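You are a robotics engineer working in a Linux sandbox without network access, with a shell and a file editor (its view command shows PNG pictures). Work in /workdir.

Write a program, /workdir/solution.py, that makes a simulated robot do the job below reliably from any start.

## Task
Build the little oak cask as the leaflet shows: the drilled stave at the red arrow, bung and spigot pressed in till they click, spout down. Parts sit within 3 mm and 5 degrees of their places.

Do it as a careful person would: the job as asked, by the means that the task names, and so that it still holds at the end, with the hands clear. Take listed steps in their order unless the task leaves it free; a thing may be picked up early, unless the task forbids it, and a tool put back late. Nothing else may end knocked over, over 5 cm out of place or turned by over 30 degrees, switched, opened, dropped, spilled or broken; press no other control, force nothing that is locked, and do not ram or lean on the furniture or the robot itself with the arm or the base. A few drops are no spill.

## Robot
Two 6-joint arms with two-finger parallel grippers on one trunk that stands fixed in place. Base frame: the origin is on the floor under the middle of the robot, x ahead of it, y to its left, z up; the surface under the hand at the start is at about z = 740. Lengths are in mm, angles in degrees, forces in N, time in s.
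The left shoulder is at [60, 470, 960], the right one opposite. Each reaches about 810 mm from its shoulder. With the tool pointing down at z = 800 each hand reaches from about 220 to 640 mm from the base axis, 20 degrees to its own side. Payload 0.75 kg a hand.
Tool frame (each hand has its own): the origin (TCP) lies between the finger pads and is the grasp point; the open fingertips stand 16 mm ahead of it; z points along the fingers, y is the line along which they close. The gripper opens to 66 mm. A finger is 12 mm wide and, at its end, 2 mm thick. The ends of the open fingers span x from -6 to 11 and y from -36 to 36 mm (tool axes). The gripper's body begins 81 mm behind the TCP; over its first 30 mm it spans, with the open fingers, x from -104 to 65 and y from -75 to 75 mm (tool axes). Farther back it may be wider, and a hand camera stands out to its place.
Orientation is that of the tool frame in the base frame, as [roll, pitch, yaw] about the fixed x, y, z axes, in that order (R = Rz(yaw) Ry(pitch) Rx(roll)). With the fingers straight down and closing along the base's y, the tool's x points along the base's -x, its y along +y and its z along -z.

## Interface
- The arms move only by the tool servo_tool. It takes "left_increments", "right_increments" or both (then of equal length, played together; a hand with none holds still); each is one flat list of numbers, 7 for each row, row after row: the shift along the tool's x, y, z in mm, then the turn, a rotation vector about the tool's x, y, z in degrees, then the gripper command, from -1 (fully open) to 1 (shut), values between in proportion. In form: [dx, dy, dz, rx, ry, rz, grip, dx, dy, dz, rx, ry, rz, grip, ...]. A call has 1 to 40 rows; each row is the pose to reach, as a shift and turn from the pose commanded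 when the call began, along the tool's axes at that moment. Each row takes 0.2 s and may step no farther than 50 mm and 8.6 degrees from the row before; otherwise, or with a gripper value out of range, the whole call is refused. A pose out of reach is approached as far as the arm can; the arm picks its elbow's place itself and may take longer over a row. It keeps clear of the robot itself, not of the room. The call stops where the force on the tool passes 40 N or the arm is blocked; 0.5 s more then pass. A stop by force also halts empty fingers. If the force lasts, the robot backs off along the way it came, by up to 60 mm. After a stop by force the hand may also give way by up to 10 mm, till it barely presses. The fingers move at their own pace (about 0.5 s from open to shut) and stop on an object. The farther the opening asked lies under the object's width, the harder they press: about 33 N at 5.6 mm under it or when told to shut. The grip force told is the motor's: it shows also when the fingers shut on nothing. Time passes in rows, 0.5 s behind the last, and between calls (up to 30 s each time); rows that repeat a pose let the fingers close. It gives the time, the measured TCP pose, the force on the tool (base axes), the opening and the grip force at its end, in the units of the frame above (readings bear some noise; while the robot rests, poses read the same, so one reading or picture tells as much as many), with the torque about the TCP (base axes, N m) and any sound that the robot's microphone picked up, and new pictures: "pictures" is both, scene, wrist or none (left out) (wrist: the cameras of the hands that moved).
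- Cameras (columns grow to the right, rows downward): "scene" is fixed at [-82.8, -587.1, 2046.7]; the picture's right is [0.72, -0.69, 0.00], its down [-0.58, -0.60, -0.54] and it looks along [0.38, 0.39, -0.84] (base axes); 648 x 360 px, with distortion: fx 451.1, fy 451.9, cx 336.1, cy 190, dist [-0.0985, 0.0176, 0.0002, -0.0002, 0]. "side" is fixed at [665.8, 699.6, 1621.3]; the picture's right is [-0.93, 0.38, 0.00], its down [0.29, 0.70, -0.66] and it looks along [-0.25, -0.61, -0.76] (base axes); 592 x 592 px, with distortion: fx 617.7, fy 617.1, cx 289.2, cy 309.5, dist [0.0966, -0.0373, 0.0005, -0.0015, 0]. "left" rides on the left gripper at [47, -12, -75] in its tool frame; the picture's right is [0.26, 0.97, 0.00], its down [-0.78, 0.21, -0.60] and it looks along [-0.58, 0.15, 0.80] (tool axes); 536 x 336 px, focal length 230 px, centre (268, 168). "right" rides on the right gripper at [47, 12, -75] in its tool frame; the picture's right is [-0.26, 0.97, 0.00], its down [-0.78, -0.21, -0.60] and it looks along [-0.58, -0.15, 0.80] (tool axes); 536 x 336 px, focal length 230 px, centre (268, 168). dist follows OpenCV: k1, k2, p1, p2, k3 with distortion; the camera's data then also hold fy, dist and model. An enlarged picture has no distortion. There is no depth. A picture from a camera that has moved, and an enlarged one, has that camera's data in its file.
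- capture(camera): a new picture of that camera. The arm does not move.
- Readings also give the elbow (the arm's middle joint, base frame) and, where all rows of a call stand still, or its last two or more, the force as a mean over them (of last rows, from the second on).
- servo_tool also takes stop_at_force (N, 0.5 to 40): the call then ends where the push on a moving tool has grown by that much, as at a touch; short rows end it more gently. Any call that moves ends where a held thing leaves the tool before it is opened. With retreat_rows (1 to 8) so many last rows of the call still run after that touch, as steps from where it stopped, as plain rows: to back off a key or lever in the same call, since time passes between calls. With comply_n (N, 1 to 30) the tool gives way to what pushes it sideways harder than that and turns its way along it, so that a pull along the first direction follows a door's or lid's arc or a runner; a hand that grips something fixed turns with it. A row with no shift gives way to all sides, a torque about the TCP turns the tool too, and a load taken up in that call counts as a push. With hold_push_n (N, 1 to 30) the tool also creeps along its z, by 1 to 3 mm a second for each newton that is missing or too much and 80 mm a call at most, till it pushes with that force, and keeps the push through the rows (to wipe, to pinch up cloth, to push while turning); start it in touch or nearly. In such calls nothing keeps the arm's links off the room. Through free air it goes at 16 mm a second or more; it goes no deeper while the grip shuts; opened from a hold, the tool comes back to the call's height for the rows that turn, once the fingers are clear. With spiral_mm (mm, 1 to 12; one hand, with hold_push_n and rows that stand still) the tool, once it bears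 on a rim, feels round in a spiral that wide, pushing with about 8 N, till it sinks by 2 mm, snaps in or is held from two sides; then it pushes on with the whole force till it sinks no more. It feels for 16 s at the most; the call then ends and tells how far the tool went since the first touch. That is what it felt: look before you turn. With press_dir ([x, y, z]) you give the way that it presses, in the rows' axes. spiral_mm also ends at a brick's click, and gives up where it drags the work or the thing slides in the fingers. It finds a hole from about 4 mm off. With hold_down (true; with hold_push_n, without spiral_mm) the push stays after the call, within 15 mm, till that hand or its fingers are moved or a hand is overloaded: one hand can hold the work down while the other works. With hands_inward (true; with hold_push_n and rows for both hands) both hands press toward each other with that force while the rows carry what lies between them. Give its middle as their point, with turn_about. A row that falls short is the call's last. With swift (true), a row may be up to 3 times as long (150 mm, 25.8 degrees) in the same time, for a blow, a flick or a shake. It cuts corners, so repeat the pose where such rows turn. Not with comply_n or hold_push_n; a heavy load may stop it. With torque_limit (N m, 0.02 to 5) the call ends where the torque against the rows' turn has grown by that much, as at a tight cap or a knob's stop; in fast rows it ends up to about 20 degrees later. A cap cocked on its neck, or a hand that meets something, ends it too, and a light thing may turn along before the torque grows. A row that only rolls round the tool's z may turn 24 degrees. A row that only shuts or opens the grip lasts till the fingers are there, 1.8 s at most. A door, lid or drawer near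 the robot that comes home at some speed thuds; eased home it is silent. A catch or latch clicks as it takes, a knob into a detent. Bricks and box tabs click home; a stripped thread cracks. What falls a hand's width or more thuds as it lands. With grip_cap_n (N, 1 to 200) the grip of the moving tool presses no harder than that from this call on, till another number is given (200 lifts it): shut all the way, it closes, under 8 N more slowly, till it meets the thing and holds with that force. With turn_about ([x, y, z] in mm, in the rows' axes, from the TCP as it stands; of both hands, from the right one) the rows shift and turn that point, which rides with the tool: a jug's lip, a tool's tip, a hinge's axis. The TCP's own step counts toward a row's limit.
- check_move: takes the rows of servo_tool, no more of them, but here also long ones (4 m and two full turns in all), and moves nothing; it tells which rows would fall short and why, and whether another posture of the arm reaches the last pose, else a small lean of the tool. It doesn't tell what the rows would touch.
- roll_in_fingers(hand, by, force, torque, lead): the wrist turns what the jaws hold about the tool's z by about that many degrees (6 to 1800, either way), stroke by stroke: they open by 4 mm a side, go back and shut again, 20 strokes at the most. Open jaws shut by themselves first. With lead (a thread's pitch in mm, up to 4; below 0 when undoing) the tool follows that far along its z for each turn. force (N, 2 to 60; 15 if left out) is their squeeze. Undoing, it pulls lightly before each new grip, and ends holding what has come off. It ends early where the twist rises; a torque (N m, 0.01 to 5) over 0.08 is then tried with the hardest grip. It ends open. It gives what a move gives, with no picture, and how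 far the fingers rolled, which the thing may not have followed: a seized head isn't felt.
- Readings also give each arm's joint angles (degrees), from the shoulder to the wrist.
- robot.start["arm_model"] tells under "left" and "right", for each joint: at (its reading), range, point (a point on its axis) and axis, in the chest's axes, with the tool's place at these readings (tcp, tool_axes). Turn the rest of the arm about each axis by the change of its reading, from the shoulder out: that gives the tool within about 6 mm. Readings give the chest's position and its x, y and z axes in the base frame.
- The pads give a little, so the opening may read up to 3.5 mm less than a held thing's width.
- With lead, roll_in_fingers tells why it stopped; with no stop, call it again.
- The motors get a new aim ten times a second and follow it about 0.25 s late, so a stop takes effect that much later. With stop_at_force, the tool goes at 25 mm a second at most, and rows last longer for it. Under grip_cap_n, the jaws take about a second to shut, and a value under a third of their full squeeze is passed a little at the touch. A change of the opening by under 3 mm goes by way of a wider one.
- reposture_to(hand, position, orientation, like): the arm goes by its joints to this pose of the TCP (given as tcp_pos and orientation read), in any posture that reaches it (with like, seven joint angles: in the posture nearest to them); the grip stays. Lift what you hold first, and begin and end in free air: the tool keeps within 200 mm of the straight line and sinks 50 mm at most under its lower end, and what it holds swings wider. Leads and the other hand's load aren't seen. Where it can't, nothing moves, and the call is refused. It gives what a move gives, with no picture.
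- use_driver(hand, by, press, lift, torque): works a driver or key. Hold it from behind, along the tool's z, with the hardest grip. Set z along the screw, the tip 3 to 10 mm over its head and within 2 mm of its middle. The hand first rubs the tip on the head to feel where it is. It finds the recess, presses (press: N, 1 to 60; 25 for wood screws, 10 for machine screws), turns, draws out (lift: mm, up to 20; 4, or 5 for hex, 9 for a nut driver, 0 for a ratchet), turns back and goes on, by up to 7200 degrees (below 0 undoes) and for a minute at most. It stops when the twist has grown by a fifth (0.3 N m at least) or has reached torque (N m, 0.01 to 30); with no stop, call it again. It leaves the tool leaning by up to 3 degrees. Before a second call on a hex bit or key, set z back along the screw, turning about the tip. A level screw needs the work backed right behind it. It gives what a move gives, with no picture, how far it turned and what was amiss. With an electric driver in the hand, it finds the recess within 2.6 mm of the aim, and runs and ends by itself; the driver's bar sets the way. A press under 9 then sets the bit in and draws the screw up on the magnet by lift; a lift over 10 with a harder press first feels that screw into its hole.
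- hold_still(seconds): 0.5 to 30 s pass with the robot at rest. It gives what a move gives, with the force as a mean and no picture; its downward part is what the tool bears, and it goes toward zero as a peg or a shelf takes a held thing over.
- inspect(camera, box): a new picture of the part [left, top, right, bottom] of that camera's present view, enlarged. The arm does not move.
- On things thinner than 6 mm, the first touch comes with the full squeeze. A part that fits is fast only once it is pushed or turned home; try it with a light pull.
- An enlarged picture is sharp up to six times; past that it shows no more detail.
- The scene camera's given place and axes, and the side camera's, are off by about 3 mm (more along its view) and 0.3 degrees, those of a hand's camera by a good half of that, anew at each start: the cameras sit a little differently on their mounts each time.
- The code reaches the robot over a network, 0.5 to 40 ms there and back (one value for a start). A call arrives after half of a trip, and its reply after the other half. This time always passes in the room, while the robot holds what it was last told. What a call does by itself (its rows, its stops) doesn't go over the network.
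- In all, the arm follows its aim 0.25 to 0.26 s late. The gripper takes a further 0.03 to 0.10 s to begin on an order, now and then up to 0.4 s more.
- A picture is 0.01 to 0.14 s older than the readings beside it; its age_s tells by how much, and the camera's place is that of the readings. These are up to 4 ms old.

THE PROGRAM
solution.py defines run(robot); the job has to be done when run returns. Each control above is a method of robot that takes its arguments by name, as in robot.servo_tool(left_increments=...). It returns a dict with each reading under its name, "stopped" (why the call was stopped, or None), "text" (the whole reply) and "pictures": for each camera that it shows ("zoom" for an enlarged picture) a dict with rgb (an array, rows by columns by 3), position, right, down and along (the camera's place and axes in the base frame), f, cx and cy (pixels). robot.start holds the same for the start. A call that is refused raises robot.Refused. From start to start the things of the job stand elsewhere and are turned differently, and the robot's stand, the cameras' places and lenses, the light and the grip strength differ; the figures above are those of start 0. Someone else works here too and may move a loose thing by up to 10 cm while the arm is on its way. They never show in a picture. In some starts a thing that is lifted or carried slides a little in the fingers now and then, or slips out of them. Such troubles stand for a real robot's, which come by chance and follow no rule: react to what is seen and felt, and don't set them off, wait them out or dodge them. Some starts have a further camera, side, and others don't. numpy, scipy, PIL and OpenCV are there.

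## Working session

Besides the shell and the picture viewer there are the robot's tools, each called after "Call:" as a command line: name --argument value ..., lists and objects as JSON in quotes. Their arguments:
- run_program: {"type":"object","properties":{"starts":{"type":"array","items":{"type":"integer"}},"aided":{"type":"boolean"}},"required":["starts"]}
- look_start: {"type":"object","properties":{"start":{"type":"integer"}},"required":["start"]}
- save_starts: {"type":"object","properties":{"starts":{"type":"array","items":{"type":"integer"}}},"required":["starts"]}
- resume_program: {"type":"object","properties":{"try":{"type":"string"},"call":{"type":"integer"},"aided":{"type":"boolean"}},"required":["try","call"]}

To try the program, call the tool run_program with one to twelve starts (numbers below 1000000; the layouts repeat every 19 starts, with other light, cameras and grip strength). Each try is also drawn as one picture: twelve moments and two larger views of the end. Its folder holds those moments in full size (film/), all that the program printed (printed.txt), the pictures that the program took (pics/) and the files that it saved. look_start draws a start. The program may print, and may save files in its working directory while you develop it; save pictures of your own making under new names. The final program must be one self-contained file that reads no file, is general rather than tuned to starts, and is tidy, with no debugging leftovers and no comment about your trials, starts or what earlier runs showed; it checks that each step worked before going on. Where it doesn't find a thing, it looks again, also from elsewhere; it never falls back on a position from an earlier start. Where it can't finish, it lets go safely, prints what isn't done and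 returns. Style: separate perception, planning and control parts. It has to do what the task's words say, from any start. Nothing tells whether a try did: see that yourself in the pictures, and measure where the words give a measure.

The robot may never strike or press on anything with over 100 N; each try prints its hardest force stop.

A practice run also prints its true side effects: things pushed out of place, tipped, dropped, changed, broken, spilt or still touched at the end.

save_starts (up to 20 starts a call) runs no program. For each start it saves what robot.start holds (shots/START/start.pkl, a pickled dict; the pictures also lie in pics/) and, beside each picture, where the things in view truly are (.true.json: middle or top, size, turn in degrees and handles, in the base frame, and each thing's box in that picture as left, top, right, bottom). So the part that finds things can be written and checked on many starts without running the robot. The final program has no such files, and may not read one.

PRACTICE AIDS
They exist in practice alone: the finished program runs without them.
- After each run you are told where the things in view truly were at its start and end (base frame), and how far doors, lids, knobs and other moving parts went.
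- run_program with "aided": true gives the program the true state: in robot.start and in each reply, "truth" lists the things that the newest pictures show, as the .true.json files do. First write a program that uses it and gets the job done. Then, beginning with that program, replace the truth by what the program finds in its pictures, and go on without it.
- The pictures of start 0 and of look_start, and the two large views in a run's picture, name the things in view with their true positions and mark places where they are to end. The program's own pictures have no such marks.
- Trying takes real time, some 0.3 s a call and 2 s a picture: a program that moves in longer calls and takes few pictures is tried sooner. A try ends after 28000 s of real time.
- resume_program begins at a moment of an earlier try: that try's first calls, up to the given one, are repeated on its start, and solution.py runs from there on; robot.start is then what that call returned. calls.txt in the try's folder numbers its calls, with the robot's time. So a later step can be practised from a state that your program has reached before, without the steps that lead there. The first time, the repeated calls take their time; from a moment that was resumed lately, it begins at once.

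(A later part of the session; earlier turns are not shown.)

Call:
run_program --starts '[58,61,63,83,85,69,70,91,54,55]'

```text
start 58: the program ran to its end; ended at 1928 s after 969 calls; force stops 0; side effects: none; picture: runs/028_start58/film.png
truly, at the start (base frame, mm): tap stave middle [497.0, 220.0, 836.0], turned -90.0 degrees; oak stave middle [547.0, 223.0, 771.0], turned 178.0 degrees; oak stave middle [577.0, 464.0, 768.0], turned 139.0 degrees; oak stave middle [733.0, 326.0, 762.0], turned -88.0 degrees; oak stave middle [602.0, 274.0, 836.0], turned -90.0 degrees; oak stave middle [663.0, 299.0, 760.0], turned -141.0 degrees; oak stave middle [675.0, 240.0, 766.0], turned 164.0 degrees; oak stave middle [471.0, 536.0, 749.0], turned -5.0 degrees; oak stave middle [611.0, 449.0, 756.0], turned -79.0 degrees; oak stave middle [549.0, 243.0, 756.0], turned -168.0 degrees; iron hoop middle [601.0, -386.0, 759.0], turned 52.0 degrees; steel hoop middle [403.0, -165.0, 758.0], turned -122.0 degrees; brass hoop middle [426.0, -365.0, 758.0], turned 6.0 degrees; charred stick middle [408.0, 273.0, 813.0], turned -90.0 degrees; cask lid middle [592.0, -197.0, 766.0], turned -59.0 degrees; cork bung middle [445.0, 217.0, 764.0], turned -34.0 degrees
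truly, at the end (base frame, mm): tap stave middle [514.0, 30.0, 858.0], turned -91.0 degrees; oak stave middle [621.0, 31.0, 858.0], turned 91.0 degrees; oak stave middle [611.0, 62.0, 858.0], turned 128.0 degrees; oak stave middle [551.0, 81.0, 858.0], turned -160.0 degrees; oak stave middle [140.0, 138.0, 54.0], turned 75.0 degrees; oak stave middle [524.0, 61.0, 858.0], turned -126.0 degrees; oak stave middle [551.0, -21.0, 858.0], turned -18.0 degrees; oak stave middle [584.0, 81.0, 858.0], turned 163.0 degrees; oak stave middle [612.0, -1.0, 858.0], turned 54.0 degrees; oak stave middle [584.0, -21.0, 858.0], turned 19.0 degrees; iron hoop middle [601.0, -387.0, 759.0], turned 52.0 degrees; steel hoop middle [403.0, -165.0, 758.0], turned -122.0 degrees; brass hoop middle [426.0, -365.0, 758.0], turned 6.0 degrees; charred stick middle [567.0, 30.0, 835.0], turned -92.0 degrees; cask lid middle [592.0, -197.0, 766.0], turned -59.0 degrees; cork bung middle [458.0, 162.0, 763.0], turned -26.0 degrees
seated 10 cpu 196

start 61: the program ran to its end; ended at 1858 s after 1132 calls; force stops 0; side effects: none; picture: runs/028_start61/film.png
truly, at the start (base frame, mm): tap stave middle [447.0, 220.0, 836.0], turned -90.0 degrees; oak stave middle [570.0, 229.0, 776.0], turned -71.0 degrees; oak stave middle [634.0, 492.0, 746.0], turned 89.0 degrees; oak stave middle [643.0, 478.0, 759.0], turned -179.0 degrees; oak stave middle [602.0, 372.0, 758.0], turned 15.0 degrees; oak stave middle [656.0, 313.0, 749.0], turned 5.0 degrees; oak stave middle [649.0, 161.0, 780.0], turned -85.0 degrees; oak stave middle [331.0, 470.0, 748.0], turned 81.0 degrees; oak stave middle [580.0, 336.0, 773.0], turned 80.0 degrees; oak stave middle [487.0, 362.0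, 767.0], turned -178.0 degrees; iron hoop middle [610.0, -334.0, 758.0], turned 124.0 degrees; steel hoop middle [401.0, -150.0, 758.0], turned -90.0 degrees; brass hoop middle [338.0, -349.0, 756.0], turned -123.0 degrees; charred stick middle [358.0, 273.0, 813.0], turned -90.0 degrees; cask lid middle [582.0, -143.0, 766.0], turned -3.0 degrees; cork bung middle [381.0, 166.0, 762.0], turned -28.0 degrees
truly, at the end (base frame, mm): tap stave middle [464.0, 30.0, 858.0], turned -90.0 degrees; oak stave middle [562.0, 62.0, 858.0], turned 126.0 degrees; oak stave middle [475.0, 62.0, 858.0], turned -126.0 degrees; oak stave middle [535.0, 81.0, 858.0], turned 162.0 degrees; oak stave middle [535.0, -20.0, 858.0], turned 18.0 degrees; oak stave middle [475.0, -1.0, 858.0], turned -55.0 degrees; oak stave middle [572.0, 30.0, 858.0], turned 90.0 degrees; oak stave middle [502.0, -21.0, 858.0], turned -18.0 degrees; oak stave middle [562.0, -1.0, 858.0], turned 55.0 degrees; oak stave middle [502.0, 81.0, 858.0], turned -162.0 degrees; iron hoop middle [518.0, 30.0, 818.0], turned 144.0 degrees; steel hoop middle [518.0, 30.0, 872.0], turned -58.0 degrees; brass hoop middle [518.0, 30.0, 922.0], turned 123.0 degrees; charred stick middle [519.0, 30.0, 835.0], turned -25.0 degrees; cask lid middle [518.0, 31.0, 948.0], turned -4.0 degrees; cork bung middle [518.0, 31.0, 964.0], turned -68.0 degrees
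seated 17 cpu 162

start 63: the program ran to its end; ended at 1830 s after 1127 calls; force stops 0; side effects: none; picture: runs/028_start63/film.png
truly, at the start (base frame, mm): tap stave middle [447.0, 270.0, 836.0], turned -90.0 degrees; oak stave middle [461.0, 224.0, 776.0], turned -83.0 degrees; oak stave middle [730.0, 508.0, 746.0], turned 100.0 degrees; oak stave middle [711.0, 449.0, 749.0], turned -76.0 degrees; oak stave middle [646.0, 317.0, 752.0], turned 148.0 degrees; oak stave middle [587.0, 269.0, 778.0], turned 64.0 degrees; oak stave middle [552.0, 216.0, 836.0], turned -90.0 degrees; oak stave middle [544.0, 484.0, 758.0], turned -63.0 degrees; oak stave middle [593.0, 335.0, 771.0], turned 80.0 degrees; oak stave middle [447.0, 324.0, 836.0], turned -90.0 degrees; iron hoop middle [562.0, -315.0, 760.0], turned -105.0 degrees; steel hoop middle [349.0, -61.0, 758.0], turned -179.0 degrees; brass hoop middle [355.0, -236.0, 758.0], turned -84.0 degrees; charred stick middle [358.0, 323.0, 813.0], turned -90.0 degrees; cask lid middle [495.0, -84.0, 766.0], turned -1.0 degrees; cork bung middle [399.0, 299.0, 764.0], turned 61.0 degrees
truly, at the end (base frame, mm): tap stave middle [464.0, 80.0, 858.0], turned -89.0 degrees; oak stave middle [535.0, 131.0, 858.0], turned 162.0 degrees; oak stave middle [475.0, 112.0, 858.0], turned -127.0 degrees; oak stave middle [501.0, 29.0, 858.0], turned -19.0 degrees; oak stave middle [475.0, 49.0, 858.0], turned -55.0 degrees; oak stave middle [561.0, 49.0, 858.0], turned 54.0 degrees; oak stave middle [561.0, 112.0, 858.0], turned 126.0 degrees; oak stave middle [501.0, 131.0, 858.0], turned -162.0 degrees; oak stave middle [535.0, 29.0, 858.0], turned 18.0 degrees; oak stave middle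 [572.0, 80.0, 858.0], turned 90.0 degrees; iron hoop middle [519.0, 80.0, 818.0], turned -122.0 degrees; steel hoop middle [518.0, 80.0, 872.0], turned -175.0 degrees; brass hoop middle [517.0, 80.0, 922.0], turned -132.0 degrees; charred stick middle [518.0, 80.0, 835.0], turned 7.0 degrees; cask lid middle [520.0, 80.0, 948.0], turned -42.0 degrees; cork bung middle [520.0, 80.0, 964.0], turned 34.0 degrees
seated 17 cpu 135

start 83: the program ran to its end; ended at 1728 s after 1037 calls; force stops 0; side effects: none; picture: runs/028_start83/film.png
truly, at the start (base frame, mm): tap stave middle [447.0, 120.0, 836.0], turned -90.0 degrees; oak stave middle [386.0, 65.0, 763.0], turned 153.0 degrees; oak stave middle [697.0, 307.0, 748.0], turned 112.0 degrees; oak stave middle [701.0, 288.0, 762.0], turned -9.0 degrees; oak stave middle [552.0, 174.0, 836.0], turned -90.0 degrees; oak stave middle [611.0, 113.0, 756.0], turned -165.0 degrees; oak stave middle [569.0, 96.0, 776.0], turned -55.0 degrees; oak stave middle [397.0, 266.0, 756.0], turned -169.0 degrees; oak stave middle [447.0, 228.0, 836.0], turned -90.0 degrees; oak stave middle [544.0, 275.0, 776.0], turned -32.0 degrees; iron hoop middle [624.0, -394.0, 760.0], turned -100.0 degrees; steel hoop middle [343.0, -217.0, 758.0], turned -109.0 degrees; brass hoop middle [372.0, -466.0, 758.0], turned -69.0 degrees; charred stick middle [358.0, 173.0, 813.0], turned -90.0 degrees; cask lid middle [551.0, -245.0, 766.0], turned -90.0 degrees; cork bung middle [297.0, 91.0, 754.0], turned 29.0 degrees
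truly, at the end (base frame, mm): tap stave middle [464.0, -70.0, 858.0], turned -90.0 degrees; oak stave middle [535.0, -121.0, 858.0], turned 18.0 degrees; oak stave middle [475.0, -39.0, 858.0], turned -126.0 degrees; oak stave middle [502.0, -121.0, 858.0], turned -17.0 degrees; oak stave middle [572.0, -70.0, 858.0], turned 91.0 degrees; oak stave middle [475.0, -101.0, 858.0], turned -54.0 degrees; oak stave middle [561.0, -101.0, 858.0], turned 55.0 degrees; oak stave middle [502.0, -19.0, 858.0], turned -161.0 degrees; oak stave middle [561.0, -39.0, 858.0], turned 126.0 degrees; oak stave middle [534.0, -19.0, 858.0], turned 162.0 degrees; iron hoop middle [518.0, -70.0, 818.0], turned -115.0 degrees; steel hoop middle [518.0, -70.0, 872.0], turned 134.0 degrees; brass hoop middle [518.0, -70.0, 922.0], turned 144.0 degrees; charred stick middle [519.0, -70.0, 835.0], turned -63.0 degrees; cask lid middle [518.0, -69.0, 948.0], turned -87.0 degrees; cork bung middle [518.0, -69.0, 964.0], turned -56.0 degrees
seated 17 cpu 147

start 85: the program ran to its end; ended at 1934 s after 1135 calls; force stops 0; side effects: none; picture: runs/028_start85/film.png
truly, at the start (base frame, mm): tap stave middle [397.0, 120.0, 836.0], turned -90.0 degrees; oak stave middle [471.0, 142.0, 773.0], turned 134.0 degrees; oak stave middle [379.0, 369.0, 763.0], turned 132.0 degrees; oak stave middle [558.0, 228.0, 756.0], turned -173.0 degrees; oak stave middle [654.0, 133.0, 772.0], turned -105.0 degrees; oak stave middle [502.0, 120.0, 836.0], turned -90.0 degrees; oak stave middle [652.0, 41.0, 769.0], turned -50.0 degrees; oak stave middle [367.0, 379.0, 746.0], turned -88.0 degrees; oak stave middle [365.0, 276.0, 774.0], turned 108.0 degrees; oak stave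 middle [397.0, 174.0, 836.0], turned -90.0 degrees; iron hoop middle [548.0, -440.0, 759.0], turned 82.0 degrees; steel hoop middle [323.0, -265.0, 758.0], turned -86.0 degrees; brass hoop middle [340.0, -488.0, 757.0], turned -142.0 degrees; charred stick middle [308.0, 173.0, 813.0], turned -90.0 degrees; cask lid middle [522.0, -253.0, 766.0], turned 138.0 degrees; cork bung middle [308.0, 117.0, 771.0], turned -90.0 degrees
truly, at the end (base frame, mm): tap stave middle [411.0, -70.0, 858.0], turned -90.0 degrees; oak stave middle [481.0, -18.0, 858.0], turned 162.0 degrees; oak stave middle [449.0, -19.0, 858.0], turned -161.0 degrees; oak stave middle [449.0, -120.0, 858.0], turned -19.0 degrees; oak stave middle [482.0, -120.0, 858.0], turned 18.0 degrees; oak stave middle [508.0, -37.0, 858.0], turned 126.0 degrees; oak stave middle [422.0, -101.0, 858.0], turned -55.0 degrees; oak stave middle [422.0, -38.0, 858.0], turned -126.0 degrees; oak stave middle [509.0, -100.0, 858.0], turned 55.0 degrees; oak stave middle [518.0, -69.0, 858.0], turned 91.0 degrees; iron hoop middle [464.0, -70.0, 818.0], turned 50.0 degrees; steel hoop middle [465.0, -70.0, 872.0], turned -166.0 degrees; brass hoop middle [465.0, -70.0, 922.0], turned 150.0 degrees; charred stick middle [465.0, -69.0, 835.0], turned -34.0 degrees; cask lid middle [466.0, -70.0, 948.0], turned 140.0 degrees; cork bung middle [466.0, -70.0, 964.0], turned 32.0 degrees
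seated 17 cpu 192

start 69: the program ran to its end; ended at 1727 s after 868 calls; force stops 0; side effects: none; picture: runs/028_start69/film.png
truly, at the start (base frame, mm): tap stave middle [455.0, 220.0, 837.0], turned -90.0 degrees; oak stave middle [430.0, 185.0, 828.0], turned -69.0 degrees; oak stave middle [511.0, 394.0, 756.0], turned 163.0 degrees; oak stave middle [674.0, 366.0, 755.0], turned -64.0 degrees; oak stave middle [668.0, 308.0, 755.0], turned -68.0 degrees; oak stave middle [552.0, 220.0, 836.0], turned -90.0 degrees; oak stave middle [697.0, 215.0, 757.0], turned -37.0 degrees; oak stave middle [513.0, 413.0, 773.0], turned -115.0 degrees; oak stave middle [447.0, 328.0, 836.0], turned -90.0 degrees; oak stave middle [447.0, 274.0, 836.0], turned -90.0 degrees; iron hoop middle [602.0, -379.0, 757.0], turned -24.0 degrees; steel hoop middle [372.0, -170.0, 758.0], turned 78.0 degrees; brass hoop middle [350.0, -365.0, 756.0], turned -144.0 degrees; charred stick middle [358.0, 273.0, 813.0], turned -90.0 degrees; cask lid middle [535.0, -137.0, 766.0], turned 175.0 degrees; cork bung middle [358.0, 217.0, 771.0], turned -90.0 degrees
truly, at the end (base frame, mm): tap stave middle [465.0, 30.0, 858.0], turned -90.0 degrees; oak stave middle [535.0, 81.0, 858.0], turned 162.0 degrees; oak stave middle [501.0, 81.0, 858.0], turned -161.0 degrees; oak stave middle [475.0, 62.0, 858.0], turned -125.0 degrees; oak stave middle [502.0, -21.0, 858.0], turned -19.0 degrees; oak stave middle [561.0, 61.0, 858.0], turned 127.0 degrees; oak stave middle [723.0, 204.0, 756.0], turned -49.0 degrees; oak stave middle [535.0, -20.0, 858.0], turned 17.0 degrees; oak stave middle [561.0, -1.0, 858.0], turned 53.0 degrees; oak stave middle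 [571.0, 30.0, 858.0], turned 92.0 degrees; iron hoop middle [602.0, -380.0, 757.0], turned -24.0 degrees; steel hoop middle [372.0, -170.0, 758.0], turned 78.0 degrees; brass hoop middle [350.0, -365.0, 756.0], turned -144.0 degrees; charred stick middle [517.0, 31.0, 835.0], turned -20.0 degrees; cask lid middle [535.0, -137.0, 766.0], turned 175.0 degrees; cork bung middle [358.0, 217.0, 771.0], turned -90.0 degrees
seated 10 cpu 201

start 70: the program ran to its end; ended at 1909 s after 1173 calls; force stops 0; side effects: none; picture: runs/028_start70/film.png
truly, at the start (base frame, mm): tap stave middle [453.0, 120.0, 836.0], turned -90.0 degrees; oak stave middle [401.0, 131.0, 756.0], turned 176.0 degrees; oak stave middle [723.0, 295.0, 749.0], turned -64.0 degrees; oak stave middle [616.0, 201.0, 756.0], turned -173.0 degrees; oak stave middle [552.0, 174.0, 836.0], turned -90.0 degrees; oak stave middle [679.0, 127.0, 762.0], turned -86.0 degrees; oak stave middle [581.0, 128.0, 766.0], turned 0.0 degrees; oak stave middle [441.0, 349.0, 753.0], turned -112.0 degrees; oak stave middle [447.0, 228.0, 836.0], turned -90.0 degrees; oak stave middle [498.0, 139.0, 756.0], turned -173.0 degrees; iron hoop middle [584.0, -418.0, 760.0], turned -75.0 degrees; steel hoop middle [367.0, -238.0, 758.0], turned -78.0 degrees; brass hoop middle [386.0, -469.0, 758.0], turned -139.0 degrees; charred stick middle [358.0, 173.0, 813.0], turned -90.0 degrees; cask lid middle [592.0, -257.0, 766.0], turned 175.0 degrees; cork bung middle [293.0, 113.0, 754.0], turned -179.0 degrees
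truly, at the end (base frame, mm): tap stave middle [463.0, -71.0, 858.0], turned -88.0 degrees; oak stave middle [560.0, -101.0, 858.0], turned 54.0 degrees; oak stave middle [533.0, -20.0, 858.0], turned 163.0 degrees; oak stave middle [501.0, -20.0, 858.0], turned -161.0 degrees; oak stave middle [560.0, -39.0, 858.0], turned 125.0 degrees; oak stave middle [501.0, -121.0, 858.0], turned -17.0 degrees; oak stave middle [474.0, -102.0, 858.0], turned -54.0 degrees; oak stave middle [534.0, -121.0, 858.0], turned 18.0 degrees; oak stave middle [571.0, -70.0, 858.0], turned 90.0 degrees; oak stave middle [474.0, -39.0, 858.0], turned -125.0 degrees; iron hoop middle [517.0, -70.0, 818.0], turned -121.0 degrees; steel hoop middle [517.0, -70.0, 872.0], turned 39.0 degrees; brass hoop middle [516.0, -70.0, 922.0], turned 13.0 degrees; charred stick middle [516.0, -70.0, 835.0], turned -55.0 degrees; cask lid middle [518.0, -70.0, 948.0], turned 163.0 degrees; cork bung middle [518.0, -70.0, 964.0], turned 129.0 degrees
seated 17 cpu 176

start 91: the program ran to its end; ended at 1921 s after 1130 calls; force stops 0; side effects: none; picture: runs/028_start91/film.png
truly, at the start (base frame, mm): tap stave middle [497.0, 220.0, 836.0], turned -90.0 degrees; oak stave middle [547.0, 237.0, 758.0], turned 10.0 degrees; oak stave middle [605.0, 435.0, 756.0], turned -89.0 degrees; oak stave middle [653.0, 432.0, 775.0], turned -11.0 degrees; oak stave middle [602.0, 274.0, 836.0], turned -90.0 degrees; oak stave middle [674.0, 257.0, 756.0], turned 170.0 degrees; oak stave middle [602.0, 166.0, 836.0], turned -90.0 degrees; oak stave middle [584.0, 435.0, 772.0], turned -39.0 degrees; oak stave middle [449.0, 321.0, 756.0], turned 179.0 degrees; oak stave middle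 [599.0, 337.0, 776.0], turned -94.0 degrees; iron hoop middle [661.0, -283.0, 760.0], turned -6.0 degrees; steel hoop middle [451.0, -150.0, 758.0], turned -90.0 degrees; brass hoop middle [451.0, -350.0, 758.0], turned 73.0 degrees; charred stick middle [408.0, 273.0, 813.0], turned -90.0 degrees; cask lid middle [601.0, -145.0, 766.0], turned -90.0 degrees; cork bung middle [408.0, 217.0, 771.0], turned -90.0 degrees
truly, at the end (base frame, mm): tap stave middle [514.0, 31.0, 858.0], turned -89.0 degrees; oak stave middle [552.0, 81.0, 858.0], turned -163.0 degrees; oak stave middle [551.0, -20.0, 858.0], turned -18.0 degrees; oak stave middle [585.0, 82.0, 858.0], turned 161.0 degrees; oak stave middle [611.0, 62.0, 858.0], turned 125.0 degrees; oak stave middle [524.0, -1.0, 858.0], turned -54.0 degrees; oak stave middle [622.0, 30.0, 858.0], turned 90.0 degrees; oak stave middle [585.0, -20.0, 858.0], turned 18.0 degrees; oak stave middle [525.0, 62.0, 858.0], turned -126.0 degrees; oak stave middle [611.0, -1.0, 858.0], turned 54.0 degrees; iron hoop middle [568.0, 31.0, 818.0], turned 5.0 degrees; steel hoop middle [567.0, 31.0, 872.0], turned -151.0 degrees; brass hoop middle [567.0, 31.0, 922.0], turned 95.0 degrees; charred stick middle [567.0, 31.0, 835.0], turned -149.0 degrees; cask lid middle [569.0, 31.0, 948.0], turned -42.0 degrees; cork bung middle [569.0, 31.0, 964.0], turned -145.0 degrees
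seated 17 cpu 178

start 54: the program ran to its end; ended at 1690 s after 972 calls; force stops 0; side effects: none; picture: runs/028_start54/film.png
truly, at the start (base frame, mm): tap stave middle [447.0, 220.0, 836.0], turned -90.0 degrees; oak stave middle [578.0, 124.0, 767.0], turned -94.0 degrees; oak stave middle [701.0, 443.0, 746.0], turned 141.0 degrees; oak stave middle [741.0, 376.0, 749.0], turned -60.0 degrees; oak stave middle [630.0, 353.0, 758.0], turned 4.0 degrees; oak stave middle [552.0, 220.0, 836.0], turned -90.0 degrees; oak stave middle [703.0, 175.0, 806.0], turned 103.0 degrees; oak stave middle [280.0, 402.0, 749.0], turned 128.0 degrees; oak stave middle [501.0, 315.0, 756.0], turned -167.0 degrees; oak stave middle [548.0, 260.0, 777.0], turned -76.0 degrees; iron hoop middle [580.0, -310.0, 760.0], turned -87.0 degrees; steel hoop middle [401.0, -150.0, 758.0], turned -90.0 degrees; brass hoop middle [356.0, -374.0, 755.0], turned 174.0 degrees; charred stick middle [358.0, 273.0, 813.0], turned -90.0 degrees; cask lid middle [551.0, -145.0, 766.0], turned -90.0 degrees; cork bung middle [325.0, 166.0, 764.0], turned -1.0 degrees
truly, at the end (base frame, mm): tap stave middle [464.0, 30.0, 858.0], turned -91.0 degrees; oak stave middle [535.0, 81.0, 858.0], turned 162.0 degrees; oak stave middle [475.0, 62.0, 858.0], turned -126.0 degrees; oak stave middle [502.0, 81.0, 858.0], turned -162.0 degrees; oak stave middle [475.0, -1.0, 858.0], turned -55.0 degrees; oak stave middle [571.0, 30.0, 858.0], turned 90.0 degrees; oak stave middle [561.0, 61.0, 858.0], turned 126.0 degrees; oak stave middle [535.0, -21.0, 858.0], turned 17.0 degrees; oak stave middle [501.0, -21.0, 858.0], turned -19.0 degrees; oak stave middle [562.0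, -1.0, 858.0], turned 54.0 degrees; iron hoop middle [518.0, 30.0, 818.0], turned -59.0 degrees; steel hoop middle [518.0, 29.0, 872.0], turned 164.0 degrees; brass hoop middle [517.0, 30.0, 922.0], turned -113.0 degrees; charred stick middle [519.0, 30.0, 835.0], turned -45.0 degrees; cask lid middle [517.0, 30.0, 948.0], turned -116.0 degrees; cork bung middle [518.0, 30.0, 965.0], turned -27.0 degrees
seated 17 cpu 229

start 55: the program ran to its end; ended at 1549 s after 966 calls; force stops 0; side effects: none; picture: runs/028_start55/film.png
truly, at the start (base frame, mm): tap stave middle [447.0, 170.0, 836.0], turned -90.0 degrees; oak stave middle [447.0, 116.0, 836.0], turned -90.0 degrees; oak stave middle [683.0, 352.0, 754.0], turned -91.0 degrees; oak stave middle [592.0, 320.0, 767.0], turned 72.0 degrees; oak stave middle [427.0, 227.0, 778.0], turned 63.0 degrees; oak stave middle [583.0, 243.0, 773.0], turned 61.0 degrees; oak stave middle [578.0, 149.0, 775.0], turned -94.0 degrees; oak stave middle [399.0, 355.0, 766.0], turned -165.0 degrees; oak stave middle [447.0, 278.0, 836.0], turned -90.0 degrees; oak stave middle [408.0, 234.0, 756.0], turned 1.0 degrees; iron hoop middle [577.0, -340.0, 760.0], turned -177.0 degrees; steel hoop middle [401.0, -200.0, 758.0], turned -90.0 degrees; brass hoop middle [357.0, -361.0, 758.0], turned 125.0 degrees; charred stick middle [358.0, 223.0, 813.0], turned -90.0 degrees; cask lid middle [543.0, -179.0, 766.0], turned -12.0 degrees; cork bung middle [364.0, 122.0, 762.0], turned -160.0 degrees
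truly, at the end (base frame, mm): tap stave middle [464.0, -20.0, 858.0], turned -91.0 degrees; oak stave middle [561.0, 11.0, 858.0], turned 125.0 degrees; oak stave middle [475.0, 11.0, 858.0], turned -127.0 degrees; oak stave middle [502.0, 31.0, 858.0], turned -163.0 degrees; oak stave middle [561.0, -51.0, 858.0], turned 55.0 degrees; oak stave middle [535.0, -71.0, 858.0], turned 17.0 degrees; oak stave middle [535.0, 31.0, 858.0], turned 161.0 degrees; oak stave middle [502.0, -71.0, 858.0], turned -19.0 degrees; oak stave middle [571.0, -20.0, 858.0], turned 90.0 degrees; oak stave middle [475.0, -51.0, 858.0], turned -55.0 degrees; iron hoop middle [518.0, -19.0, 818.0], turned 176.0 degrees; steel hoop middle [517.0, -20.0, 872.0], turned -33.0 degrees; brass hoop middle [517.0, -20.0, 922.0], turned -82.0 degrees; charred stick middle [518.0, -21.0, 835.0], turned -148.0 degrees; cask lid middle [518.0, -21.0, 948.0], turned -18.0 degrees; cork bung middle [518.0, -21.0, 964.0], turned -163.0 degrees
seated 17 cpu 124
```

```bash
cd /workdir; for s in 58 69; do echo "=== $s"; grep -E "PRINT|shove|drag|centre|lid at|lay_down|heard|NOT HOME|END| take |forget| add |pass_on" runs/028_start$s/log.txt | awk '$1>70' | cut -c1-190; done
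```

```text
=== 58
  71  161.2    15  take stick@[-160.  243.   23.] G(left,w17,o35,c0.0,f12,p[-1.  2. 62.],y[0.87 0.5  0.  ],z[ 0.35 -0.61 -0.71])
 114  220.6    19  take tap stave@[-70. 190.  47.] G(left,w15,o33,c0.0,f135,p[ 0.  0. 30.],y[-1. -0. -0.],z[ 0.    0.87 -0.5 ])
 149  265.3    23  take stave@[ 36. 243.  47.] G(left,w36,o54,c0.2,f238,p[ 7.  0. 60.],y[ 0. -1. -0.],z[-0.87  0.   -0.5 ])
 157  279.4    23  pass_on stave@[ 34. 242.  70.] G(right,w31,o66,c5.2,f636,p[ -4.  -1. 142.],y[ 0.3  -0.95  0.  ],z[ 0.83  0.26 -0.5 ]) .
 170  303.3    24  pass_on stave@[-65. 110. 202.] G(left,w15,o66,c5.6,f142,p[ 0.  0. 30.],y[1. 0. 0.],z[0.   0.71 0.71]) .
 178  320.4    25  PRINT Setback: the stave has slipped out.
 178  320.4    25   forget stave@[-124.   98.  114.]
 180  328.1    25    TEXT heard: thud, thud, thud
 194  350.7    25    forget bung@[-123.  187.  -25.]
 194  350.7    33    add stave@[-19. 213. -34.]
 200  372.3    35  take stave@[-22. 194. -17.] G(left,w33,o51,c0.9,f427,p[ -3.   0. 135.],y[0. 1. 0.],z[1. 0. 0.])
 209  388.2    36  pass_on stave@[-23. 194.   5.] G(right,w15,o66,c3.7,f208,p[ 0.  0. 58.],y[1. 0. 0.],z[0.   0.97 0.26]) .
 222  413.3    37  pass_on stave@[-102. -157.  166.] G(left,w31,o66,c1.7,f468,p[ -4.   1. 136.],y[-0.3  -0.95  0.  ],z[ 0.67 -0.21 -0.71]) .
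 267  474.4    41  take stave@[  9. 435. -23.] G(left,w33,o51,c0.2,f443,p[  1.   0. 138.],y[0. 1. 0.],z[-0.5   0.   -0.87])
 275  488.3    43  pass_on stave@[  4. 429. -10.] G(right,w15,o66,c2.5,f206,p[ 0.  0. 58.],y[1. 0. 0.],z[ 0.  1. -0.]) .
 277  496.7    43  PRINT Setback: the stave has slipped out.
 277  496.7    43   forget stave@[ -7. 398.  97.]
 293  527.0    44    forget stave@[ 42. 419. -33.]
 293  527.0    49    add stave@[-49. 436. -26.]
 293  527.0    49    add stave@[ 41. 430. -36.]
 299  544.9    51  take stave@[-49. 436. -26.] G(left,w34,o52,c0.2,f314,p[ 5.  0. 86.],y[0. 1. 0.],z[-1.  0. -0.])
 308  560.7    53  pass_on stave@[-51. 434.   1.] G(right,w9,o66,c2.5,f408,p[ -2.   0. 135.],y[1. 0. 0.],z[ 0. -0. -1.]) .
 321  582.8    54  pass_on stave@[-55.  98. 113.] G(left,w15,o66,c0.5,f128,p[ 0.  0. 30.],y[1. 0. 0.],z[ 0.   -0.97 -0.26]) .
 378  695.3    67  take stave@[ 41. 430. -37.] G(left,w36,o54,c0.4,f-1,p[10.  0. 37.],y[-0.03  1.   -0.02],z[-0.93 -0.02  0.37])
 387  714.0    67  pass_on stave@[ 43. 426. -11.] G(right,w12,o66,c0.5,f279,p[-1.  0. 86.],y[-1. -0. -0.],z[ 0.    0.97 -0.26]) .
 423  777.8    74  take stave@[-97. 506. -42.] G(left,w36,o54,c0.2,f176,p[ 7.  0. 28.],y[0. 1. 0.],z[-0.87  0.    0.5 ])
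 431  793.0    75  pass_on stave@[-96. 506. -14.] G(right,w9,o66,c2.3,f420,p[ -2.   0. 135.],y[-1. -0. -0.],z[ 0.  1. -0.]) .
 444  819.2    76  pass_on stave@[-92.  83. 129.] G(left,w15,o66,c0.3,f128,p[ 0.  0. 30.],y[1. 0. 0.],z[ 0.   -0.97 -0.26]) .
 485  887.4    83  take stave@[-19. 214. -33.] G(left,w18,o25,c2.4,f25,p[-3.  0. -8.],y[0. 1. 0.],z[1. 0. 0.])
 493  898.8    83  pass_on stave@[-21. 216. -12.] G(right,w15,o66,c0.4,f205,p[ 0.  0. 58.],y[-1. -0. -0.],z[ 0.    0.97 -0.26]) .
 551 1010.8    96  take stave@[165. 297. -29.] G(left,w17,o27,c3.3,f-1,p[ 1. 13. 12.],y[ 0.99 -0.14 -0.04],z[-0.09 -0.83  0.56])
 560 1029.0    97  pass_on stave@[168. 298.  -5.] G(right,w15,o66,c3.3,f204,p[ 0.  0. 58.],y[1. 0. 0.],z[ 0.    0.97 -0.26]) .
 573 1053.5    98  pass_on stave@[-113.  -75.  178.] G(left,w9,o66,c1.3,f535,p[ -2.   0. 142.],y[1. 0. 0.],z[ 0.   -0.71 -0.71]) .
 612 1115.2   111  shove stave@[109. 209. -25.] T(left,p[ -2. -29. 155.],s[  2.  70. -29.],z[ 0.78 -0.63 -0.01])
 637 1169.0   114  take stave@[121. 195. -30.] G(left,w33,o51,c0.2,f433,p[ -2.   0. 137.],y[0. 1. 0.],z[ 0.71  0.   -0.71])
 647 1190.3   115  pass_on stave@[116. 195.  12.] G(right,w12,o66,c3.5,f284,p[-1.  0. 86.],y[1. 0. 0.],z[0.   0.71 0.71]) .
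 662 1225.4   116  pass_on stave@[ -58. -142.  114.] G(left,w9,o66,c1.5,f547,p[ -2.   0. 142.],y[1. 0. 0.],z[ 0.    0.71 -0.71]) .
 710 1307.2   121  take stave@[ 92. 266. -29.] G(left,w33,o53,c0.6,f-1,p[ -6.   0. 128.],y[ 0.06 -0.99  0.11],z[ 0.73 -0.04 -0.68])
 719 1322.9   122  pass_on stave@[ 92. 264.  -6.] G(right,w12,o66,c5.7,f255,p[-1.  0. 86.],y[-1.  0.  0.],z[ 0.   -0.97  0.26]) .
 733 1351.4   124  pass_on stave@[ -57. -133.  134.] G(left,w33,o66,c6.5,f581,p[  2.   0. 144.],y[0. 1. 0.],z[-0.71  0.   -0.71]) .
 786 1454.3   132  PRINT Setback: no stave is to be seen.
 802 1494.2   138  PRINT Setback: no stave is to be seen.
 817 1530.9   144  PRINT Setback: no stave is to be seen.
 832 1567.3   150  PRINT Setback: no stave is to be seen.
 847 1601.0   155  PRINT Setback: no stave is to be seen.
 862 1641.2   160  PRINT Setback: no stave is to be seen.
 878 1688.4   165  PRINT Setback: no stave is to be seen.
 893 1724.3   171  PRINT Setback: no stave is to be seen.
 909 1772.3   175  PRINT Setback: no stave is to be seen.
 924 1815.1   181  PRINT Setback: no stave is to be seen.
 939 1850.4   186  PRINT Setback: no stave is to be seen.
 954 1884.7   187   forget spigot@[-148.   -0.  -10.]
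 954 1884.7   191  PRINT Setback: no stave is to be seen.
 969 1928.2   196  PRINT Setback: no stave is to be seen.
 969 1928.2   196  END 339 MB 2803 s {'capture': (277, 254), 'reposture_to': (4, 4), 'servo_tool': (498, 2127), 'inspect': (190, 195)} 2 2 {'OPENBLAS_NUM_THREADS': '1', 'OMP_NUM_THREADS': '1
=== 69
 122  244.8    19  take tap stave@[-64. 191.  48.] G(left,w9,o28,c0.0,f412,p[ -2.   0. 135.],y[1. 0. 0.],z[ 0.    0.5  -0.87])
 160  301.5    22  take stave@[-71. 244.  48.] G(left,w15,o33,c0.6,f132,p[ 0.  0. 30.],y[1. 0. 0.],z[ 0.   -0.71 -0.71])
 194  354.9    27  take stave@[ 35. 188.  44.] G(left,w12,o30,c0.0,f353,p[ -1.   0. 110.],y[-1. -0. -0.],z[ 0.  1. -0.])
 202  368.5    28  pass_on stave@[ 34. 190.  70.] G(right,w15,o66,c2.4,f144,p[ 0.  0. 30.],y[1. 0. 0.],z[0.   0.26 0.97]) .
 215  395.4    30  pass_on stave@[-133.   39.  109.] G(left,w12,o66,c0.4,f264,p[-1.  0. 86.],y[1. 0. 0.],z[ 0.   -0.5  -0.87]) .
 270  490.0    33   forget stave@[179. 184. -34.]
 270  490.0    35   add stave@[-67. 124. -13.]
 270  490.0    35   add stave@[179. 186. -33.]
 273  495.4    36  take stave@[-70. 298.  47.] G(left,w9,o28,c0.0,f407,p[ -2.   0. 135.],y[-1. -0.  0.],z[ 0.   -0.26 -0.97])
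 284  513.8    37  pass_on stave@[-66. 298.  74.] G(right,w15,o66,c0.6,f205,p[ 0.  0. 58.],y[-1. -0. -0.],z[ 0.    0.97 -0.26]) .
 324  594.0    48  take stave@[-67. 124. -13.] G(right,w17,o48,c4.3,f-1,p[ 5.  6. 10.],y[ 0.8  -0.59  0.12],z[-0.59 -0.71  0.39])
 334  621.3    49  pass_on stave@[-71. 105.  34.] G(left,w12,o66,c0.5,f336,p[ -1.   0. 110.],y[1. 0. 0.],z[ 0.   -0.5  -0.87]) .
 370  682.8    53  take stave@[ -4. 383. -17.] G(left,w36,o54,c0.2,f241,p[ 8.  0. 58.],y[0. 1. 0.],z[-1.  0. -0.])
 379  697.4    54  pass_on stave@[ -6. 384.   9.] G(right,w12,o66,c0.5,f345,p[ -1.   0. 110.],y[-1. -0. -0.],z[ 0.    0.5  -0.87]) .
 417  765.1    59  take stave@[ -6. 363. -34.] G(left,w33,o51,c0.2,f434,p[ -2.   0. 137.],y[ 0. -1.  0.],z[ 0.71  0.   -0.71])
 425  777.4    61  pass_on stave@[-11. 362.  -8.] G(right,w15,o66,c2.7,f206,p[ 0.  0. 58.],y[1. 0. 0.],z[ 0.  1. -0.]) .
 439  806.8    62  pass_on stave@[ -72. -187.  100.] G(left,w9,o66,c0.7,f405,p[ -2.   0. 135.],y[-1. -0.  0.],z[ 0.   -0.5  -0.87]) .
 482  865.7    68  take stave@[151. 278. -35.] G(left,w38,o56,c0.5,f-1,p[13.  0. 13.],y[ 0.01 -1.    0.03],z[-0.75  0.01  0.66])
 493  887.7    69  pass_on stave@[-114.  135.  198.] G(right,w9,o66,c4.2,f413,p[ -2.   0. 135.],y[1. 0. 0.],z[ 0.    0.71 -0.71]) .
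 540  957.9    74  take stave@[156. 336. -36.] G(left,w36,o54,c0.2,f176,p[ 7.  0. 28.],y[0. 1. 0.],z[-0.87  0.    0.5 ])
 542  961.6    74  PRINT Setback: the stave isn't to be seen.
 551  975.4    77  PRINT Setback: the stave isn't where it was.
 551  975.4    77   forget stave@[156. 336. -36.]
 567 1028.9    79    add stave@[235. 307. -43.]
 573 1041.6    81  take stave@[233. 308. -44.] G(left,w38,o57,c1.0,f-1,p[11. -1. 13.],y[-0.09 -0.99  0.07],z[-0.8   0.12  0.59])
 584 1062.4    83  pass_on stave@[-111.  136.  208.] G(right,w9,o66,c2.1,f535,p[ -2.   0. 142.],y[1. 0. 0.],z[ 0.   -0.71 -0.71]) .
 598 1087.3    85  PRINT Setback: no way for the right arm.
 625 1121.5   123  shove stave@[179. 184. -35.] T(left,p[-17.  -5. -31.],s[ 27. -15.  74.],z[-0.91 -0.41  0.  ])
 642 1178.0   125  take stave@[186. 193. -34.] G(left,w38,o53,c3.6,f-1,p[12.  5. 16.],y[ 0.17 -0.97  0.15],z[-0.97 -0.2  -0.16])
 651 1194.2   126  PRINT Setback: the stave wasn't gripped as planned.
 651 1194.2   126   forget stave@[185. 193. -34.]
 680 1260.1   136  PRINT Setback: no stave is to be seen.
 695 1295.6   142  PRINT Setback: no stave is to be seen.
 710 1337.3   147  PRINT Setback: no stave is to be seen.
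 725 1371.2   152  PRINT Setback: no stave is to be seen.
 740 1406.4   158  PRINT Setback: no stave is to be seen.
 755 1443.8   164  PRINT Setback: no stave is to be seen.
 770 1477.0   169  PRINT Setback: no stave is to be seen.
 785 1515.0   175  PRINT Setback: no stave is to be seen.
 801 1555.0   179  PRINT Setback: no stave is to be seen.
 816 1586.2   185  PRINT Setback: no stave is to be seen.
 831 1632.2   188   add stave@[130. 577.  95.]
 840 1650.4   189  PRINT Setback: the stave isn't where it was.
 840 1650.4   189   forget stave@[130. 577.  95.]
 868 1727.3   196   forget spigot@[-148.   -1.  -11.]
 868 1727.3   201  PRINT Setback: no stave is to be seen.
 868 1727.3   201  END 292 MB 2192 s {'capture': (245, 224), 'reposture_to': (2, 1), 'servo_tool': (429, 1552), 'inspect': (192, 180)} 2 2 {'OPENBLAS_NUM_THREADS': '1', 'OMP_NUM_THREADS': '1
```

```bash
cd /workdir && for s in 61 63 83 85 70 91 54 55; do echo "=== $s"; grep -E "PRINT|shove|drag|centre|lid at|lay_down|heard|NOT HOME" runs/028_start$s/log.txt | cut -c1-150; done
```

```text
=== 61
 236  412.8    31  PRINT Setback: the stave has slid in the fingers.
 389  627.2    50  PRINT Setback: the stave isn't to be seen.
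 397  644.6    54  PRINT Setback: the stave isn't to be seen.
 467  765.0    66  PRINT Setback: the stave isn't to be seen.
 473  779.2    81  drag stave@[-42. 329. -36.] T(left,p[-7.  0. 85.],s[  0. -25.  32.],z[ 0.97 -0.06  0.25])
 671 1133.0   105  PRINT Setback: the stave wasn't gripped as planned.
 751 1276.9   115  PRINT Setback: the stave wasn't gripped as planned.
1055 1742.3   154   TEXT heard: snap
1059 1745.8   154  lid at [  0.11   0.21 150.44]
1071 1768.3   157   miss fit lid 6 views 279/0.53/986 [1.05 2.94 0.51] NOT HOME
1075 1768.3   158  centre S(0) G(left,w40,o58,c0.0,f5,p[-1.  2. 18.],y[-0.87 -0.5   0.  ],z[ 0.43 -0.75 -0.5 ])
1086 1784.8   158   lid at [ -0.37   0.45 150.05]
1126 1840.2   162   TEXT heard: snap
=== 63
 327  544.0    44  PRINT Setback: the right hand was stopped.
 965 1590.9   120  lay_down bung@[-116.  220.    8.] .
1000 1654.2   123   TEXT heard: snap
1013 1659.8   124  lid at [  0.27   0.31 150.86]
1030 1686.7   126  centre S(0) G(left,w40,o58,c0.0,f5,p[-2. -1. 18.],y[ 0.5  -0.87  0.  ],z[ 0.75  0.43 -0.5 ])
1052 1725.2   128   lid at [  0.5   -1.18 150.2 ]
1058 1730.2   130  centre S(0) G(left,w40,o58,c0.0,f5,p[-1.  2. 18.],y[-0.87 -0.5   0.  ],z[ 0.43 -0.75 -0.5 ])
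1079 1756.3   131   lid at [  0.38  -0.68 150.44]
1121 1813.3   135   TEXT heard: snap
=== 83
 650 1079.2    92  drag stave@[ 93. 184. -35.] T(left,p[-7.  0. 94.],s[ -1. -25.  52.],z[ 0.92 -0.36 -0.13])
 747 1284.0   109  lay_down stave@[-114.  -38.  132.] .
 817 1409.0   119   miss fit stave 6 views 205/0.52/753 [1.6  1.18 0.96] NOT HOME
 817 1409.0   120   miss fit stave 6 views 197/0.46/951 [1.64 1.32 0.4 ] NOT HOME
 979 1641.7   140   TEXT heard: snap
 984 1644.7   140  lid at [ -0.08  -0.49 150.54]
1031 1711.1   147   TEXT heard: snap
=== 85
 238  435.3    30  PRINT Setback: the stave has slid in the fingers.
 376  651.1    44  PRINT Setback: the stave has slid in the fingers.
 572  952.2    65   miss fit stave 4 views 165/0.55/550 [0.23 3.57 0.53] NOT HOME
 640 1080.1    98  shove stave@[177. 116. -42.] T(left,p[ -1. -11. 166.],s[ -1.   6. -62.],z[-0.75  0.63  0.18])
 657 1124.0   109  shove stave@[173. 114. -45.] T(left,p[ -3. -38.  40.],s[ -1.  33. -12.],z[-0.77  0.62 -0.14])
 676 1163.6   113  shove stave@[184. 108. -41.] T(left,p[ -4.  -7. 171.],s[ -1.  -5. -84.],z[-0.73  0.68 -0.08])
 693 1188.7   124  shove stave@[183. 107. -44.] T(left,p[ -2.  -1. 160.],s[ -0. -13. -40.],z[-0.72  0.68 -0.11])
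 712 1222.2   129  shove stave@[168.  76. -44.] T(left,p[ -2. -12. 161.],s[  0. -17. -79.],z[-0.76  0.6  -0.25])
 795 1383.8   140   miss fit stave 6 views 83/0.41/541 [0.09 3.77 0.94] NOT HOME
 795 1383.8   140   miss fit stave 6 views 124/0.49/511 [2.43 3.05 1.21] NOT HOME
 795 1383.8   140   miss fit stave 6 views 122/0.45/611 [1.73 2.25 1.83] NOT HOME
 798 1383.8   142   miss fit stave 3 views 92/0.44/480 [0.72 3.87 0.95] NOT HOME
 802 1396.9   142  PRINT Setback: the stave isn't where it was.
 985 1702.5   171  PRINT Setback: the lid isn't where it was.
1070 1847.2   183   TEXT heard: snap
1087 1854.7   184  lid at [  0.62   0.46 150.42]
1129 1918.9   192   TEXT heard: snap
=== 70
  86  182.5    11  PRINT Setback: the stick has slid in the fingers.
 329  551.4    45  PRINT Setback: the stave has slid in the fingers.
 341  574.0    47  PRINT Setback: the stave wasn't gripped as planned.
 347  584.6    49  PRINT Setback: the stave has shifted.
 362  615.4    53  PRINT Setback: the stave has slid in the fingers.
 376  641.8    55  lay_down stave@[-86.  92. 199.] .
 389  665.3    58  PRINT Setback: the stave isn't where it was.
 425  746.0    66  PRINT Setback: the stave has shifted.
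 544  938.2    86  PRINT Setback: the stave has shifted.
 560  967.4    90  PRINT Setback: the stave wasn't gripped as planned.
 869 1505.0   141   miss fit iron hoop 4 views 68/0.65/170 [56.56  1.    0.9 ] NOT HOME
 873 1512.6   143   miss fit iron hoop 6 views 96/0.60/275 [56.19  1.16  0.42] NOT HOME
1048 1724.9   164  lay_down bung@[-226.  182.   -6.] .
1081 1788.1   167   TEXT heard: snap
1084 1791.4   167  lid at [ -0.41   0.04 150.34]
1100 1811.2   171  centre S(0) G(left,w40,o58,c0.0,f5,p[-2.  1. 18.],y[-0.5  -0.87  0.  ],z[ 0.75 -0.43 -0.5 ])
1129 1838.7   172   lid at [  1.25  -0.05 150.38]
1167 1893.5   176   TEXT heard: snap
=== 91
 330  560.2    46  PRINT Setback: the stave has slipped out.
 555  943.6    76   TEXT heard: thud
 555  943.6    76  PRINT Setback: the stave has slipped out.
 585 1008.2    80  PRINT Setback: the stave has slipped out.
 705 1225.5   106  shove stave@[106. 226. -34.] T(left,p[  4. -38. 101.],s[-3. 36.  4.],z[ 0.84 -0.54 -0.01])
 725 1268.9   117  drag stave@[ 71. 226. -34.] T(left,p[-7.  0. 72.],s[ -2. -18.  73.],z[ 0.97 -0.2  -0.1 ])
 744 1308.2   127  drag stave@[ 76. 243. -34.] T(left,p[-7.  0. 73.],s[ -0. -11.  23.],z[ 0.96 -0.21 -0.18])
 764 1348.3   139  drag stave@[ 82. 260. -33.] T(left,p[-7.  0. 65.],s[ -3. -14.  70.],z[ 0.92 -0.4  -0.02])
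1076 1827.9   171   TEXT heard: snap
1085 1832.5   171  lid at [ -0.89  -0.05 150.19]
1124 1905.0   178   TEXT heard: snap
=== 54
 605 1023.5    80  PRINT Setback: the left arm can't follow a line.
 611 1034.5   184  shove stave@[120. 325. -37.] T(left,p[  7.  34. 118.],s[-17. -32. -14.],z[-0.73  0.66  0.17])
 766 1323.4   203   miss fit steel hoop 4 views 82/0.61/228 [50.74  1.45  0.33] NOT HOME
 770 1329.8   204   miss fit steel hoop 6 views 133/0.57/423 [51.    1.34  0.46] NOT HOME
 873 1507.1   215  PRINT Setback: no bung is to be seen.
 919 1598.1   222   TEXT heard: snap
 923 1601.2   222  lid at [ -0.23  -0.41 150.61]
 966 1674.3   229   TEXT heard: snap
=== 55
 750 1215.9    93   miss fit stave 6 views 213/0.49/885 [2.24 0.56 0.28] NOT HOME
 750 1215.9    93   miss fit stave 6 views 161/0.53/571 [1.85 0.62 0.12] NOT HOME
 916 1455.4   114   TEXT heard: snap
 920 1458.4   115  lid at [  0.21  -0.47 150.28]
 960 1533.2   124   TEXT heard: snap
```

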